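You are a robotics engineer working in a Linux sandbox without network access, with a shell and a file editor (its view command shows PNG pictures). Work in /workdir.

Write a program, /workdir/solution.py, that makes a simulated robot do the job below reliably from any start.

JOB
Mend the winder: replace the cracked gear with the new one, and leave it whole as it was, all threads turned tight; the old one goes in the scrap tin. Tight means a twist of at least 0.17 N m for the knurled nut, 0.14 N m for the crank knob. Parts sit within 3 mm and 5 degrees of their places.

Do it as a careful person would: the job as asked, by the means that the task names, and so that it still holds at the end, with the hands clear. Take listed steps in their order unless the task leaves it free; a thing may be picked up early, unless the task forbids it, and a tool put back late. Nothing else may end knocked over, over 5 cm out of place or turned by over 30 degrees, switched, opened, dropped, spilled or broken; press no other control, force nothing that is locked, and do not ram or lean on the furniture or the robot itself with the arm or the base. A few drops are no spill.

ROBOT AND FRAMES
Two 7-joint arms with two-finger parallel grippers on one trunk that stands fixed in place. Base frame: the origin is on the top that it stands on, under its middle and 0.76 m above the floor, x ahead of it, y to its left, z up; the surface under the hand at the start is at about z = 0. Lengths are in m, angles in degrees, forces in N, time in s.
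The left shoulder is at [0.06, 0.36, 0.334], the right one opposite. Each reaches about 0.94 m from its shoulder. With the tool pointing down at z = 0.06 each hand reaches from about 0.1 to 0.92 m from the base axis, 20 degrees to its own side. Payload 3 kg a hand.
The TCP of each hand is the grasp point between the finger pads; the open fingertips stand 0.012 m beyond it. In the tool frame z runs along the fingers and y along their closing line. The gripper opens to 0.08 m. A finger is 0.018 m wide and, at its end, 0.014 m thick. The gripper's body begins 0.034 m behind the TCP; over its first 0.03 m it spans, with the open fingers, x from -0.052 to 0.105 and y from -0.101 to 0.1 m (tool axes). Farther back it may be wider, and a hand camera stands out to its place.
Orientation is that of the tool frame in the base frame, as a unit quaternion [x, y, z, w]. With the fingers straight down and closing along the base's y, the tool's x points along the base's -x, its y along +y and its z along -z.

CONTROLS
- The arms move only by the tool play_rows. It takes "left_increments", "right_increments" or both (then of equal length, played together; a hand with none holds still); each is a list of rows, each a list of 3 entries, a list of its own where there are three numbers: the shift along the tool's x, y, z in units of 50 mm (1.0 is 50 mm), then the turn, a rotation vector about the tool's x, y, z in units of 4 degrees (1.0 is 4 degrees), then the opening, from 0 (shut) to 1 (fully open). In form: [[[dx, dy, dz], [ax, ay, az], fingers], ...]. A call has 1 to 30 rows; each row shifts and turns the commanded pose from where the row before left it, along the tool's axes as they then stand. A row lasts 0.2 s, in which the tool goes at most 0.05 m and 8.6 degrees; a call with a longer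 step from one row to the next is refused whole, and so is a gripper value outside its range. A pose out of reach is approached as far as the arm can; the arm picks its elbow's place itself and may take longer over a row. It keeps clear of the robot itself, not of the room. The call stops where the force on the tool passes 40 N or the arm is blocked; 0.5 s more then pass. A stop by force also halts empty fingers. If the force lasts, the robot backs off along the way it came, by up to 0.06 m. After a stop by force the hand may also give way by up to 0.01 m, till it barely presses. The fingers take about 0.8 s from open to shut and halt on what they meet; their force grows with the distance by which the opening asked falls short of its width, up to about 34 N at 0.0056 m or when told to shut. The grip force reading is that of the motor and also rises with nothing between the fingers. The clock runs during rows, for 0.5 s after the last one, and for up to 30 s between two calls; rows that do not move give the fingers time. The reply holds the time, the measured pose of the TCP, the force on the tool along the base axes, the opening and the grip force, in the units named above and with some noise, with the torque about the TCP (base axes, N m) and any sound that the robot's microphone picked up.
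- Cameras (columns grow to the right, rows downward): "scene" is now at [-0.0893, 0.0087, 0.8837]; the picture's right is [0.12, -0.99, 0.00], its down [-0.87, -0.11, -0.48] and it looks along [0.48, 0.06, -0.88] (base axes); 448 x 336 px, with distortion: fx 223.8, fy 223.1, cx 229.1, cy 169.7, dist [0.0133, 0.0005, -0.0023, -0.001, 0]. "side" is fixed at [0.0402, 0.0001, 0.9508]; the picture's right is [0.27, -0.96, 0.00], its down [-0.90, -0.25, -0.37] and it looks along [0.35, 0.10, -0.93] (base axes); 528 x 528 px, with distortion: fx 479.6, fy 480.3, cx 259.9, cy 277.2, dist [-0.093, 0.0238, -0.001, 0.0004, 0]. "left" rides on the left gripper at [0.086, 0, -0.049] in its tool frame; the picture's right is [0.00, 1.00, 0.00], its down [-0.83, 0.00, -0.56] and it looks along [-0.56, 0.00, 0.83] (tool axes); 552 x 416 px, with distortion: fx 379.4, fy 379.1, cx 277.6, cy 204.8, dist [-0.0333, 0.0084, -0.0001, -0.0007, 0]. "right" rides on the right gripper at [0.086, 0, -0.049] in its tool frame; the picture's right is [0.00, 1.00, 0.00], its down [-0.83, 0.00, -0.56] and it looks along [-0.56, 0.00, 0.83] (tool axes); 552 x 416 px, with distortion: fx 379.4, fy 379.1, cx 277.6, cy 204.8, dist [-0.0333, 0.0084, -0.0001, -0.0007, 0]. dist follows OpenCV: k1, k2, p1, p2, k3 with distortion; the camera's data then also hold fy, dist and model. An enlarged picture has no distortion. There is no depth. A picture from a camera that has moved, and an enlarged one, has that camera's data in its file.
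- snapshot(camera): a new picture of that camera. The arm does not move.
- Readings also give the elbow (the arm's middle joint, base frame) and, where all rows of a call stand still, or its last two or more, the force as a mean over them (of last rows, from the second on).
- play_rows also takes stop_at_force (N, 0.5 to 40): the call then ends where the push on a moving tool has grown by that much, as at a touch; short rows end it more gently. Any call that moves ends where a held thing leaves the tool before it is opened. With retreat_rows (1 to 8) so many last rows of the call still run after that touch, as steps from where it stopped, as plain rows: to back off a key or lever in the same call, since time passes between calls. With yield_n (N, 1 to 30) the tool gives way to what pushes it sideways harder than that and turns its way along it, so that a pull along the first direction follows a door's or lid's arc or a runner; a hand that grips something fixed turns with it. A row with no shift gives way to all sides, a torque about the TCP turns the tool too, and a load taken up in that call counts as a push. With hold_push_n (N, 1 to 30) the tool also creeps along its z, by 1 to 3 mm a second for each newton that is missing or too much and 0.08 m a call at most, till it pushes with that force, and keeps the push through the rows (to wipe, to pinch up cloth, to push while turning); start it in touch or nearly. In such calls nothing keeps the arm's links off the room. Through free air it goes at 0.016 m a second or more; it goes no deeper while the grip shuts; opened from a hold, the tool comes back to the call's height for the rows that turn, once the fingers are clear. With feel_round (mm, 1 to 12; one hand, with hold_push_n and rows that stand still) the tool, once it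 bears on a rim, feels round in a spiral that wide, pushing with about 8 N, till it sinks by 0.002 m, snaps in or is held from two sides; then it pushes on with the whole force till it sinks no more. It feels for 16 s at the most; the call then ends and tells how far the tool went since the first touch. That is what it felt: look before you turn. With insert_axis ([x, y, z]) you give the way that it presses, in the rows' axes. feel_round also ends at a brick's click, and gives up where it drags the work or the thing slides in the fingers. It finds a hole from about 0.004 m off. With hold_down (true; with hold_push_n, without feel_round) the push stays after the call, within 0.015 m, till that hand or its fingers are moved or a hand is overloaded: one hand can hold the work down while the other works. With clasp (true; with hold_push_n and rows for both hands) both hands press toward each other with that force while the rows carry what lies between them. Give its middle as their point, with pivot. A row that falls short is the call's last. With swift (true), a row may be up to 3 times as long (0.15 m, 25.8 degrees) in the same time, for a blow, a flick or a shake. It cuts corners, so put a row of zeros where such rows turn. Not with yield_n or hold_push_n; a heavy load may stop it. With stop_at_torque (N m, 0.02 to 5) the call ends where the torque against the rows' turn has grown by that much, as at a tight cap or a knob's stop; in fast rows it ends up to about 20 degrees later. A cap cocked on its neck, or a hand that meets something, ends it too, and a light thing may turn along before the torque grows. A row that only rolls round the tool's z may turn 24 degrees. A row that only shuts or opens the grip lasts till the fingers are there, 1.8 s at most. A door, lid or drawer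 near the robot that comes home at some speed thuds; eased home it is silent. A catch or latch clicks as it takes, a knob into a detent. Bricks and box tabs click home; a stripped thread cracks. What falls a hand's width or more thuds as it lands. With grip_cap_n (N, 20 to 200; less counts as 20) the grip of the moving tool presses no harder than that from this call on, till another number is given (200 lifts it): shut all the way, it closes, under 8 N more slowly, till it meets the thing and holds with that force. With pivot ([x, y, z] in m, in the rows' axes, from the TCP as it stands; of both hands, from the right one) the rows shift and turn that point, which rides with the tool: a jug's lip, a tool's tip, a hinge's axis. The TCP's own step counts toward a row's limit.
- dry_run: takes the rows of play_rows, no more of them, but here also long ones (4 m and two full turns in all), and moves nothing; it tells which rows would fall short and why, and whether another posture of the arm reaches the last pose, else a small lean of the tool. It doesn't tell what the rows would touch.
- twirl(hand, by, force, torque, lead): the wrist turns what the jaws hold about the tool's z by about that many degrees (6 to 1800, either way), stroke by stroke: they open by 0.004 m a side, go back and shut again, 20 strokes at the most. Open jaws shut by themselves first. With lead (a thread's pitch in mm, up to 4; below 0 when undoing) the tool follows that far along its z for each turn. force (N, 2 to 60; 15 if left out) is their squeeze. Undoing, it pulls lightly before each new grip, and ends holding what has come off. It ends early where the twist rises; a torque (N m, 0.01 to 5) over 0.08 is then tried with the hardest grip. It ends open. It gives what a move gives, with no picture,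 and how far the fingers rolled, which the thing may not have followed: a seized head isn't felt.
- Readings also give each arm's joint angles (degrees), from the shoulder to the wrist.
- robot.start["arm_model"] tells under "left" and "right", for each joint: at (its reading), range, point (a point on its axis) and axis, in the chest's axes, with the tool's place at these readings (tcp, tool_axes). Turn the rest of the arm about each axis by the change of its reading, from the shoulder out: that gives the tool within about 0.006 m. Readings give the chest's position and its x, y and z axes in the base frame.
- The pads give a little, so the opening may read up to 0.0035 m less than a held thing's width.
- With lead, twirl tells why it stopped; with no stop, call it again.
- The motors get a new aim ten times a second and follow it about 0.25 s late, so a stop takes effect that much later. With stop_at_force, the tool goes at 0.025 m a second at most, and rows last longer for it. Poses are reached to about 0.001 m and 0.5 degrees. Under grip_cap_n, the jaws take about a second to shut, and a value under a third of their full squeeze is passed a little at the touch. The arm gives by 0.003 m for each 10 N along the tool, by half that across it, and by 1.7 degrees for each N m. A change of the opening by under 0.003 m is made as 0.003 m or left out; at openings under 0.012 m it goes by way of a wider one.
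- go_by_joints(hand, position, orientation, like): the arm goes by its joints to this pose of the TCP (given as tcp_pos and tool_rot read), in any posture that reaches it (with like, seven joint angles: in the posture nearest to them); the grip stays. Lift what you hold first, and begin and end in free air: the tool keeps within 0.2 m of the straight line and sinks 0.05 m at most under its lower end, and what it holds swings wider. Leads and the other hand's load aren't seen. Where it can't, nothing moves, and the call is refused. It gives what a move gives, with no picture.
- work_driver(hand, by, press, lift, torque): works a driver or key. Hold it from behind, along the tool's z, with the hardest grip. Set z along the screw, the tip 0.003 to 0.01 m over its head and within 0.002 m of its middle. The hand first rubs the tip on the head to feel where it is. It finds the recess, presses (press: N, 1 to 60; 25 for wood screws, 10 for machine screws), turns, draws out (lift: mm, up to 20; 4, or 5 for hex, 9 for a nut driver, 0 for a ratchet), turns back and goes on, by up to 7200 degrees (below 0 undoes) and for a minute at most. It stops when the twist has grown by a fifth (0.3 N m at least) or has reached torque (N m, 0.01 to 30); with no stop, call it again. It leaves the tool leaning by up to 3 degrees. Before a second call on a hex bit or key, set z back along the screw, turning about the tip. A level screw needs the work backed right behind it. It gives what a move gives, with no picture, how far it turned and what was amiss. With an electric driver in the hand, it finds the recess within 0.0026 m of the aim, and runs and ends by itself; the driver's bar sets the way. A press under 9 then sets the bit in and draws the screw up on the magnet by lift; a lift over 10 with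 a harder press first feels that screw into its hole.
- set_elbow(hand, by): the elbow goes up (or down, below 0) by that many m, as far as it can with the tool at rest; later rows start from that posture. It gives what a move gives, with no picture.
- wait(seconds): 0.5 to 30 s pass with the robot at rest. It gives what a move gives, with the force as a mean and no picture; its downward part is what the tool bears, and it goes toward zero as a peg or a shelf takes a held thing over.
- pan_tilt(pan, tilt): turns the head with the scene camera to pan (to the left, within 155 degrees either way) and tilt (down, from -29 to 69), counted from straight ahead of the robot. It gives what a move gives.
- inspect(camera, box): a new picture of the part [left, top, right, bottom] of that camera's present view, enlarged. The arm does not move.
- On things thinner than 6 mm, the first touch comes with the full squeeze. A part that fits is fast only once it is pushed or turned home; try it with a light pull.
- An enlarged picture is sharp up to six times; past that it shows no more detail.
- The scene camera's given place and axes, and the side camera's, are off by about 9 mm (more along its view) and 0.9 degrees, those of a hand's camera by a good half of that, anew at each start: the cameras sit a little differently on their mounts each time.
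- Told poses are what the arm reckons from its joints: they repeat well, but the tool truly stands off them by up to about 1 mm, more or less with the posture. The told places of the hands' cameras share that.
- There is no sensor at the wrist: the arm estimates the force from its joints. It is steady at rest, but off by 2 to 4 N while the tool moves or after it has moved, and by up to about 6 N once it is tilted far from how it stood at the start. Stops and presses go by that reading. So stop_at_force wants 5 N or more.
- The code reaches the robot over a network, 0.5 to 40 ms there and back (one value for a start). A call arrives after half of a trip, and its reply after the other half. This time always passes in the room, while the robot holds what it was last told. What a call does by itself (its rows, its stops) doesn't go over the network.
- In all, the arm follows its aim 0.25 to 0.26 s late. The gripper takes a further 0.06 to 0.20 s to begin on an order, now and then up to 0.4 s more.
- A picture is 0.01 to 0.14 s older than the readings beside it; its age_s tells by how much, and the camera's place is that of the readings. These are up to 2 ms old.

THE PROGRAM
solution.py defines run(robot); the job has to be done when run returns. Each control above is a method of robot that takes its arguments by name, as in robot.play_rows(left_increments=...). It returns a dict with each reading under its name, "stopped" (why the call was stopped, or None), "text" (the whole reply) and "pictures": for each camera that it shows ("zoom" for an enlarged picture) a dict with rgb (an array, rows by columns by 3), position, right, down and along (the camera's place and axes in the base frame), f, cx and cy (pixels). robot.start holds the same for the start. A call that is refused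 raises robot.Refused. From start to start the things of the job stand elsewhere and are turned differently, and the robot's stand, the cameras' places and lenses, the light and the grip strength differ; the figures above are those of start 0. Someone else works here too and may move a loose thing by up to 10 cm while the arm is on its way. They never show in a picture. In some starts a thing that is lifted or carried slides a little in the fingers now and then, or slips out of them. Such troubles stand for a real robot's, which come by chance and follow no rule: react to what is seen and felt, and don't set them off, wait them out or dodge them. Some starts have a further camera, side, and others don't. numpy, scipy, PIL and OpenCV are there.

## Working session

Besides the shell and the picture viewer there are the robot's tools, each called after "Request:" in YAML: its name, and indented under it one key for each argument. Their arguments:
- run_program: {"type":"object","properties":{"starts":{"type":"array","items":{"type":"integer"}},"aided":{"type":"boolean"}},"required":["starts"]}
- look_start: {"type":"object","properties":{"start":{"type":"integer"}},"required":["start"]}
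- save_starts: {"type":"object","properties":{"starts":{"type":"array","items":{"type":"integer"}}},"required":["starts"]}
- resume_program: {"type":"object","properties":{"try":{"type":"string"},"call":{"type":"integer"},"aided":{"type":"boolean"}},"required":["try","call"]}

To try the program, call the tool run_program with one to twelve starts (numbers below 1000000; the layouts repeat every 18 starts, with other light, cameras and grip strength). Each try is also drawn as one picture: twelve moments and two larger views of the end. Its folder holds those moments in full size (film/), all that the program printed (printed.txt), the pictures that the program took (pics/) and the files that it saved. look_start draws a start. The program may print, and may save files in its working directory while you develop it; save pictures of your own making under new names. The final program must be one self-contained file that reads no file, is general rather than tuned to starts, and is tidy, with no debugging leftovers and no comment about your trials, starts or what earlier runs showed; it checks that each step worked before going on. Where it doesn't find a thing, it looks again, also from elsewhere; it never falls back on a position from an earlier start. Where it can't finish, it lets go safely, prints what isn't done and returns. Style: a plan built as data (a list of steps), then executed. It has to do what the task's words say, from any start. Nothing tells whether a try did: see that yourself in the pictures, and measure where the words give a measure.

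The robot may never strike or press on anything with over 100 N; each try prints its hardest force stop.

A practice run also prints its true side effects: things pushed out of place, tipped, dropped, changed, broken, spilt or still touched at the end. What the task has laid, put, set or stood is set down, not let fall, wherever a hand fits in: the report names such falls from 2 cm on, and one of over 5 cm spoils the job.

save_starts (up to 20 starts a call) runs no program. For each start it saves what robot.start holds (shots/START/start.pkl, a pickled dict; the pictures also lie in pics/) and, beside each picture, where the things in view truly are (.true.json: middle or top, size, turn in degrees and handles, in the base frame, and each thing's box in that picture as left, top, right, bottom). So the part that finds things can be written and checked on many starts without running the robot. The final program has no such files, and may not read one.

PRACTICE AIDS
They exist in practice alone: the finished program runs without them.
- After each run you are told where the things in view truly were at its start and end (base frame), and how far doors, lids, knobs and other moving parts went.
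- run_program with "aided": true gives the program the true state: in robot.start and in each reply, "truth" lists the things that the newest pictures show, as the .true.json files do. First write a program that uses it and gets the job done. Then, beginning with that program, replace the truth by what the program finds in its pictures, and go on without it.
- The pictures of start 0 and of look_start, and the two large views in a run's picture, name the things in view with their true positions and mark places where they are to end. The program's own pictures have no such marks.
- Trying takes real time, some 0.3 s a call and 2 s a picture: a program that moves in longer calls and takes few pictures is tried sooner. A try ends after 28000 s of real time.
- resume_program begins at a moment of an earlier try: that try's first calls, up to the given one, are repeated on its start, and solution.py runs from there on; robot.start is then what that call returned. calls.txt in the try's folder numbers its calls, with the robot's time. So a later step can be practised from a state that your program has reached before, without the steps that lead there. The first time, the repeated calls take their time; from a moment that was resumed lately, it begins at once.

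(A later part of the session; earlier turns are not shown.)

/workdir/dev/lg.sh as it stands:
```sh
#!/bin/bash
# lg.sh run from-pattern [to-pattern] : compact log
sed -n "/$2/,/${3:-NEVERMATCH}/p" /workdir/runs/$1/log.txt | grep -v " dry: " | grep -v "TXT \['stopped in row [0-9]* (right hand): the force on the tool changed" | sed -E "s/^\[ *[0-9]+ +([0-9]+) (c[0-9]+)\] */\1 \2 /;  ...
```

View /workdir/runs/023_start8/film.png

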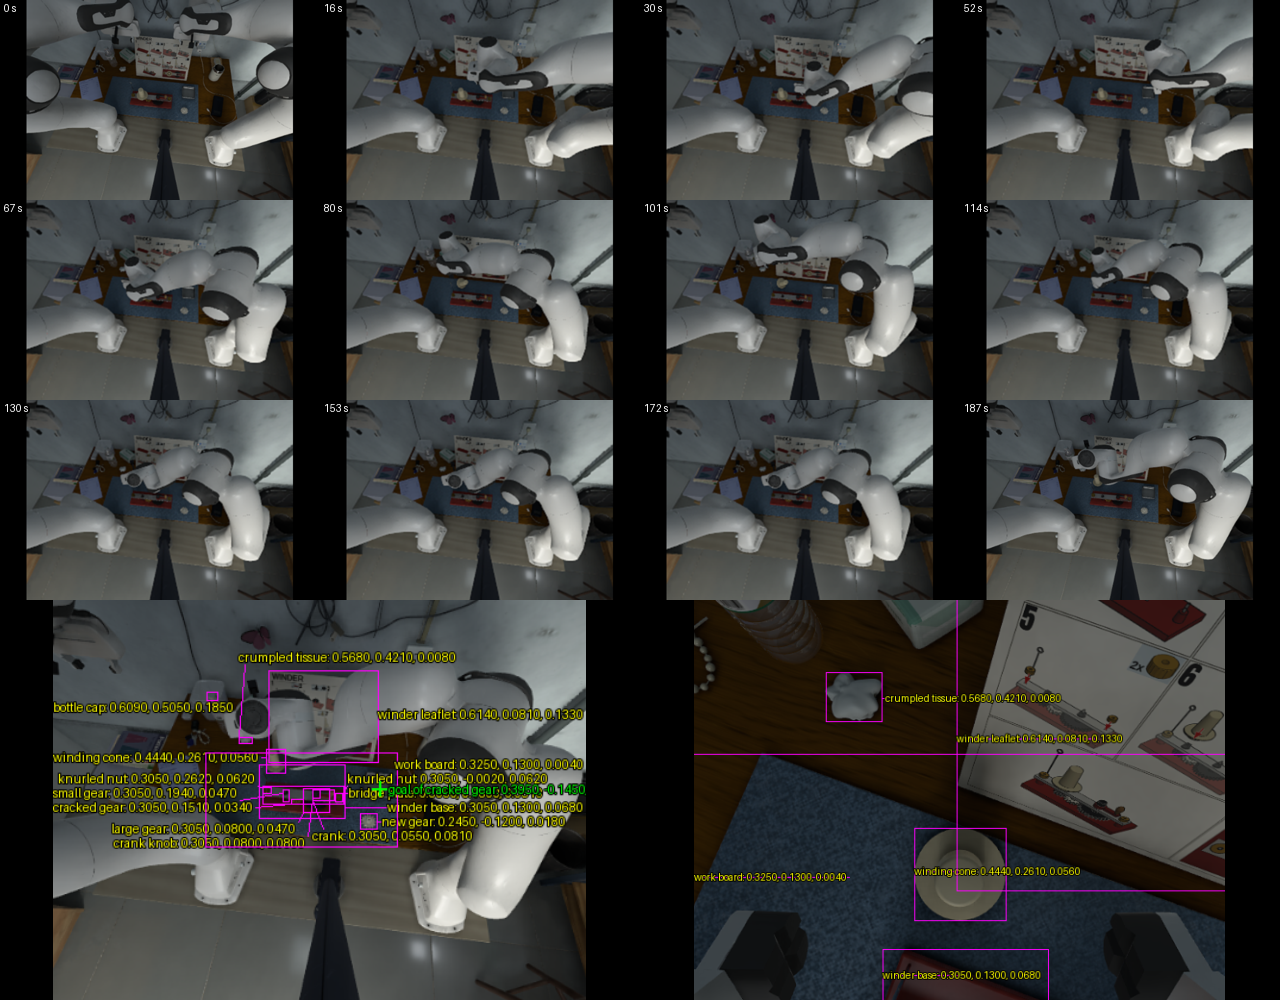

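```bash
cd /workdir && for s in 0 1 2 3 4 5 6 7 8 9 10 11; do grep -h "_out2_.* OK" runs/023_start$s/log.txt | sed -E 's/^\[[^]]*\] //; s/ +/ /g; s/\[\(([0-9]+), ([0-9.]+)\).*\)\] /\1 \2 /; s/mid \[[^]]*\]//; s/\[[-0-9., ]*\] ([0-9.]+s)$/\1/' | awk -v s=$s '!seen[$1 ~ /plate|cone|crank|nut/ ? substr($1,5) $3 : $0]++ {print s, $0}' | cut -c1-130; done; W=200 dev/lg.sh 023_start0 "STEP 16" | grep -B9 -A3 "freely" ; W=200 dev/lg.sh 023_start1 "STEP 13" "STEP 14" | head -32 | cut -c1-150
```

```text
0 016_out2_cone OK 0 0.85 [355.2 244.3 57.7] y-0.0 l0.1  M TRUE [0.356, 0.244, 0.105] y-92.0 t0 26.8s
0 039_out2_plate OK 0 0.98 [249.4 179.2 7.6] y0.1 l0.3  S TRUE [0.25, 0.179, 0.013] y-90.0 t0 38.2s
0 058_out2_left_nut OK 0 0.91 [490.7 158. 8. ] y0.0 l0.2  S TRUE [0.491, 0.158, 0.014] y-122.0 t0 22.4s
0 071_out2_right_nut OK 0 0.98 [380.3 37.2 24.1] y0.0 l0.0  U TRUE [0.381, 0.037, 0.03] y-101.0 t0 31.0s
0 098_out2_knob OK 0 0.81 [500. 6.5 8.7] y0.0 l0.6  S TRUE [0.5, 0.006, 0.018] y-90.0 t0 20.1s
1 022_out2_knob OK 0 0.86 [408.5 37.5 8. ] y-0.0 l0.5  S TRUE [0.409, 0.038, 0.018] y-99.0 t0 55.4s
1 049_out2_new_gear OK 0 0.95 [249.2 -41.8 8.1] y-0.6 l0.0  S TRUE [0.25, -0.042, 0.018] y-90.0 t0 64.0s
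1 090_out2_knob OK 1 0.78 [398.4 46. 8.5] y-0.0 l1.5  S TRUE [0.399, 0.046, 0.018] y-103.0 t0 35.1s
2 034_out2_left_nut OK 0 0.94 [423.9 181.6 7.3] y-0.0 l0.3  S TRUE [0.424, 0.182, 0.014] y-125.0 t180 37.8s
2 037_out2_plate OK 0 0.83 [247.9 130.8 7.3] y0.1 l0.5  S TRUE [0.248, 0.131, 0.013] y-90.0 t0 30.0s
2 043_out2_cracked_gear OK 0 0.9 [364.2 120.2 33.3] y11.4 l0.1  U TRUE [0.364, 0.12, 0.044] y-79.0 t0 50.6s
2 048_out2_cracked_gear OK 0 0.91 [339.1 -74.5 7.4] y11.7 l0.2  S TRUE [0.339, -0.075, 0.018] y-78.0 t0 46.0s
3 016_out2_cone OK 0 0.71 [483.1 190.3 9. ] y13.6 l0.3  S TRUE [0.483, 0.191, 0.056] y-67.0 t0 23.2s
3 042_out2_cracked_gear OK 0 0.83 [365.8 62.4 33.1] y-0.0 l0.1  U TRUE [0.366, 0.062, 0.044] y-90.0 t0 52.3s
3 047_out2_cracked_gear OK 0 0.89 [ 339.3 -124.8 7.7] y0.5 l0.1  S TRUE [0.339, -0.125, 0.018] y-89.0 t0 42.9s
3 060_out2_plate OK 3 0.71 [322.4 80. 34.3] y0.8 l3.7  U TRUE [0.322, 0.08, 0.039] y-89.0 t0 29.6s
3 064_out2_plate OK 1 0.8 [257.9 -79.7 7.7] y-0.2 l1.9  S TRUE [0.258, -0.08, 0.013] y-90.0 t0 26.3s
4 038_out2_knob OK 91 0.74 [497.4 0.6 13. ] y92.2 l91.4  U TRUE [0.497, -0.009, 0.012] y-179.0 t90 29.1s
4 042_out2_knob OK 90 0.92 [387.9 17.1 20.9] y-179.4 l90.8  U TRUE [0.388, 0.008, 0.021] y-180.0 t90 29.5s
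4 047_out2_knob OK 0 0.94 [395.4 64.5 8.5] y102.3 l0.1  S TRUE [0.395, 0.064, 0.018] y51.0 t0 32.4s
4 050_out2_crank OK 21 0.94 [307.5 121.9 77.3] y-14.2 l21.7  U TRUE [0.3, 0.091, 0.091] y-104.0 t22 44.4s
4 054_out2_crank OK 2 0.95 [438.7 96.5 8.9] y-90.7 l2.4  S TRUE [0.413, 0.097, 0.032] y179.0 t2 36.0s
4 082_out2_plate OK 0 0.94 [213.8 180.7 8.1] y0.3 l0.3  S TRUE [0.214, 0.18, 0.013] y-90.0 t180 27.0s
5 020_out2_knob OK 0 0.85 [495. -38.6 9.6] y0.0 l0.3  S TRUE [0.495, -0.039, 0.018] y-109.0 t0 26.0s
5 050_out2_new_gear OK 134 0.68 [237.8 -92.2 30.3] y-136.4 l134.2  U TRUE [0.356, -0.084, 0.018] y-89.0 t0 39.4s
6 037_out2_cone OK 101 0.87 [199.4 341.6 41. ] y-165.0 l101.5  U TRUE [0.244, 0.35, 0.034] y-65.0 t101 43.5s
7 017_out2_cone OK 0 0.88 [305.9 194.1 58.4] y-0.0 l0.0  M TRUE [0.306, 0.194, 0.105] y-88.0 t0 39.9s
7 026_out2_knob OK 0 0.94 [392.4 6.1 8.1] y-0.0 l0.0  S TRUE [0.392, 0.006, 0.018] y30.0 t0 45.7s
7 056_out2_plate OK 0 0.86 [271. 127.6 33.9] y-0.7 l0.4  U TRUE [0.271, 0.128, 0.039] y-91.0 t0 31.2s
7 062_out2_plate OK 1 0.96 [205. 54.8 8.4] y1.5 l1.5  S TRUE [0.205, 0.055, 0.013] y-88.0 t0 26.1s
8 016_out2_cone OK 41 0.9 [432.7 237.6 23.1] y-7.0 l41.7  U TRUE [0.42, 0.209, 0.058] y-62.0 t42 36.2s
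9 018_out2_cone OK 107 0.8 [490.9 225.5 53.1] y91.9 l107.2  U TRUE [0.495, 0.182, 0.038] y53.0 t107 34.4s
10 019_out2_cone OK 0 0.81 [355.2 244. 58.8] y15.1 l0.2  M TRUE [0.355, 0.244, 0.105] y-98.0 t0 36.3s
10 032_out2_crank OK 117 0.9 [464.4 99.8 28.9] y127.9 l117.0  U TRUE [0.449, 0.07, 0.02] y-157.0 t117 36.9s
10 036_out2_crank OK 116 0.9 [464.4 99.8 28.9] y128.2 l116.9  U TRUE [0.449, 0.07, 0.02] y-157.0 t117 39.5s
11 026_out2_crank OK 87 0.94 [419.1 42.7 23.4] y-77.1 l88.0  U TRUE [0.394, 0.02, 0.022] y-92.0 t88 58.6s
11 030_out2_crank OK 2 0.91 [421.7 35.2 8. ] y-2.4 l2.2  S TRUE [0.42, 0.01, 0.032] y-93.0 t2 32.5s
11 033_out2_right_nut OK 83 0.72 [354.5 -54. 21.1] y124.7 l83.6  U TRUE [0.497, -0.079, 0.012] y-2.0 t90 17.6s
11 037_out2_right_nut OK 44 0.75 [327.6 -62.7 24.6] y-10.2 l45.0  U TRUE [0.497, -0.079, 0.012] y-2.0 t90 27.5s
792 c384 play 35 at [380.1 37.9 92.7 -30.4 0.1] e [-0.2 0.7 0.4 -0.1 0.1] F [-0.6 -0.3 1.3] Mz 0.06 op 0.036 0.1 J [72. -19. 72.]
792 c385 072_right_nut OK sup [0.94] [379.8 37.5 24.2] y-0.0 l0.1 d [-0.5 0.3 0.] y-0.0 l0.1 base d [0. 0. 0.] y-0.0 TRUE [0.381, 0.037, 0.03] y-101.0 t0 [0.024, 0.036]
792 c386 ROUND right nut [379.8 37.5 32.3 -30.3 0.] w24.8 left 0
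796 c387 play 16 sf8 at [379.7 37.3 32.7 -30.2 0.1] e [-0.1 -0.2 0.4 0.1 0.1] F [0.5 0.1 1.8] Mz 0.21 op 0.036 0.1 J [69. -16. 67.]
797 c388 play 1 cap200 at [379.7 37.3 32.5 -30.3 -0.1] e [-0.1 -0.2 0.2 -0. -0.1] F [-0.7 0.9 1.2] Mz 0.15 op 0.0238 34.3 J [70. -16. 67.]
797 c389 073_hand_right_nut sup 0.13 shift [-3.12 1.75 -0.48] turn [-0.49 -0.56 -0.] TRUE [0.381, 0.037, 0.03] y-101.0 t0 [0.024, 0.036]
798 c390 play 3 sf15 at [379.5 36.6 36.3 -30.3 -0.1] e [-0.3 -0.9 -10. -0. -0.1] F [0.9 -2.5 1.3] Mz 0.09 op 0.0238 33.9 J [70. -16. 67.]
799 c391 play 3 sf25 at [380.9 36.4 33.4 -30.3 -0.1] e [1.1 -1.1 1.1 -0. -0.1] F [-0.9 -6.9 4.6] Mz 0.19 op 0.0238 33.6 J [70. -16. 67.]
802 c392 play 5 at [379.4 39. 92.2 -30.3 -0.1] e [-0.4 1.5 -0.1 -0. -0.1] F [0.6 -0.4 1.8] Mz -0.13 op 0.0348 0.1 J [73. -21. 72.]
802 c392 PRINT put on right nut: the right nut did not come up freely
805 c393 play 13 sf15 at [379.6 38.1 151.6 -30.3 -0.1] e [-0.2 0.6 -0.7 -0. -0.1] F [-0.1 1.3 0.3] Mz -0.01 op 0.0426 0.1 J [75. -24. 77.]
807 c395 play 7 at [380.9 36.6 96.5 -0. 0.3] e [0. 0.3 -0.5 -0. 0.3] F [-0.3 0.6 1.1] Mz 0.05 op 0.0798 0.1 J [68. -16. 43.]
811 c398 play 16 at [380.9 37. 96.8 105.1 -0.] e [0.1 0.7 -0.2 0.1 -0.] F [-0.3 0.6 3.] Mz 0.2 op 0.0798 0.1 J [50. 1. -53.]
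628 c272 === STEP 13 put on plate
630 c274 play 4 at [302. 178.2 112.2 88.4 -0.2] e [-0.7 -0.8 -0.2 0. -0.2] F [0.4 -0.5 -0.5] Mz 0.12 op 0.0798 0.2 J [78. -12. -28.]
630 c275 055_base OK sup [0.54] [303.2 178.5 7.9] y-1.2 d [0.5 -0.5 0.] y0.5 base d [0.5 -0.5 0.] y0.5
633 c278 play 7 at [201. 179.6 74.4 89.4 -0.2] e [0. -0.5 0. -0. -0.2] F [1.9 0. -0.2] Mz 0.04 op 0.0468 0.0 J [86. -10. -20.]
633 c279 056_plate OK sup [0.93] [200.8 180.2 7.9] y-0.6 d [-0.1 0. 0.] y0.0 base d [0. 0. 0.] y-0.0 TRUE [0.201, 0.181, 0.013] y-90.0 t0 [0.008, 0.01
638 c281 play 15 sf8 at [200.7 180.2 14.5 89.4 -0.2] e [-0.1 0. 0.1 -0. -0.2] F [1.4 0.8 2.] Mz 0.12 op 0.0468 0.0 J [84. -7. -22.]
639 c282 play 1 cap200 at [200.6 180.2 14.6 89.4 -0.2] e [-0.2 0. 0.2 -0. -0.2] F [0.8 0.3 3.] Mz 0.16 op 0.0356 40.7 J [84. -8. -22.]
639 c283 057_hand_plate sup 0.99 shift [0.09 0.17 -0.37] turn [0.03 0.06 -0.08] TRUE [0.201, 0.181, 0.013] y-90.0 t0 [0.008, 0.018]
641 c284 play 6 sf15 at [200.7 180. 41.3 89.4 -0.2] e [-0.1 -0.2 -0.1 -0. -0.2] F [1.4 0.9 -4.1] Mz -0.14 op 0.0356 41.0 J [84. -8. -21.]
644 c286 play 10 at [303.2 178.4 98.5 89. -0.2] e [0.1 -0.1 -0.1 0.2 -0.] F [0.5 -0.1 -3.2] Mz 0.02 op 0.0356 41.6 J [77. -11. -30.]
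644 c287 058_hand_plate sup 0.99 shift [-0.04 0.08 0.22] turn [0.13 0.06 0.02] TRUE [0.304, 0.179, 0.097] y-91.0 t0 [0.092, 0.102]
644 c287 firm plate
647 c288 play 21 sf6 at [303. 179.1 68.1 89.2 0.5] e [-0.1 0.6 19.5 0.3 0.6] F [1.6 0.4 -1.3] Mz 0.06 op 0.0356 40.5 J [78. -12. -31.]
653 c289 play 29 at [302.5 179.3 67.1 88.9 -0.] e [-0.5 0.2 0.2 -0.3 -0.5] F [1.4 -0.9 -3.8] Mz 0.28 op 0.0356 41.2 J [78. -11. -30.]
655 c290 play 12 sf6 at [302.7 178.9 64.3 88.9 -0.2] e [-0.4 0.4 15.7 0. -0.1] F [2. 2. -3.4] Mz 0.45 op 0.0356 40.9 J [77. -11. -31.]
656 c291 play 1 at [302.4 179. 66.1 88.9 -0.3] e [-0.3 0.1 -0.2 -0. -0.1] F [2. 5.1 -6.4] Mz 0.49 op 0.0356 40.5 J [77. -11. -31.]
657 c292 play 11 sf6 at [302.6 178.9 63.8 88.9 -0.4] e [-0.5 0.4 15.2 0. -0.3] F [1.6 4.4 -5.2] Mz 0.35 op 0.0356 41.1 J [77. -11. -31.]
664 c293 play 29 at [302.7 178.9 63.6 88.7 -0.5] e [0.1 -0.1 1. -0.2 -0.1] F [-0.8 2.5 -2.6] Mz 0.43 op 0.0356 41.6 J [76. -10. -30.]
665 c294 play 9 sf6 at [302.7 178.9 63.8 88.7 -0.2] e [-0.3 0.4 15.2 -0.2 -0.1] F [0.7 3.3 -2.5] Mz 0.49 op 0.0356 41.7 J [76. -10. -30.]
666 c295 play 1 at [302.7 178.9 64.6 88.7 -0.] e [0. -0. -1.2 0. 0.2] F [-1.2 5.9 -5.] Mz 0.51 op 0.0356 40.9 J [77. -10. -30.]
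668 c296 play 11 sf6 at [302.8 178.9 63.7 88.5 -0.5] e [-0.3 0.3 15.1 -0.3 -0.3] F [-1.2 3. -2.] Mz 0.58 op 0.0356 40.9 J [76. -10. -30.]
674 c297 play 29 at [303.8 177.8 62.5 89.1 -0.2] e [1. -1. -0. 0.6 0.2] F [1.9 3.2 -1.6] Mz 0.64 op 0.0356 41.0 J [76. -10. -30.]
676 c298 play 9 sf6 at [304. 177.5 58.1 89.2 -0.1] e [1. -1. 9.5 0.3 0.1] F [1.4 3.6 -1.1] Mz 0.4 op 0.0356 41.1 J [75. -9. -30.]
677 c299 play 1 at [304. 177.5 58.6 89.2 0.1] e [-0. -0. -1.5 0. 0.2] F [2. 5.4 -2.9] Mz 0.33 op 0.0356 40.8 J [76. -10. -30.]
677 c299 PRINT put on plate: the plate does not go down on the base
678 c300 play 3 at [303.7 177.5 58.8 89.2 0.1] e [-0.3 -0. -1.3 0. 0.2] F [1.9 5.3 -2.6] Mz 0.32 op 0.0356 41.2 J [76. -10. -30.]
680 c301 play 6 sf15 at [303.4 178.3 85.9 88.9 0.1] e [-0.6 0.8 -1.2 -0.3 0.2] F [0. 7.1 -6.2] Mz -0.03 op 0.0356 41.1 J [76. -10. -29.]
682 c304 play 10 at [200.7 179.3 45.1 88.8 0.] e [0.6 -1.3 0.5 -0.1 0.2] F [1.1 -0.8 -2.1] Mz 0.04 op 0.0356 40.9 J [83. -7. -20.]
682 c305 059_hand_plate sup 0.96 shift [-0.17 0.03 -0.19] turn [-7.96 1.11 0.07] TRUE [0.201, 0.181, 0.043] y-91.0 t8 [0.017, 0.07]
682 c305 SLID plate
686 c306 play 13 sf6 at [201.3 179.9 15.2 88.9 -8.4] e [1.1 0.3 4.1 0.1 -0.2] F [1.4 0.4 -1.1] Mz 0.11 op 0.0356 41.0 J [78. -1. -25.]
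687 c307 play 5 at [200.7 179.6 75.4 89. -8.3] e [-0.6 -0.3 0.2 0.1 0.1] F [2.4 -0.5 -1.6] Mz -0.21 op 0.0468 0.1 J [80. -3. -22.]
```

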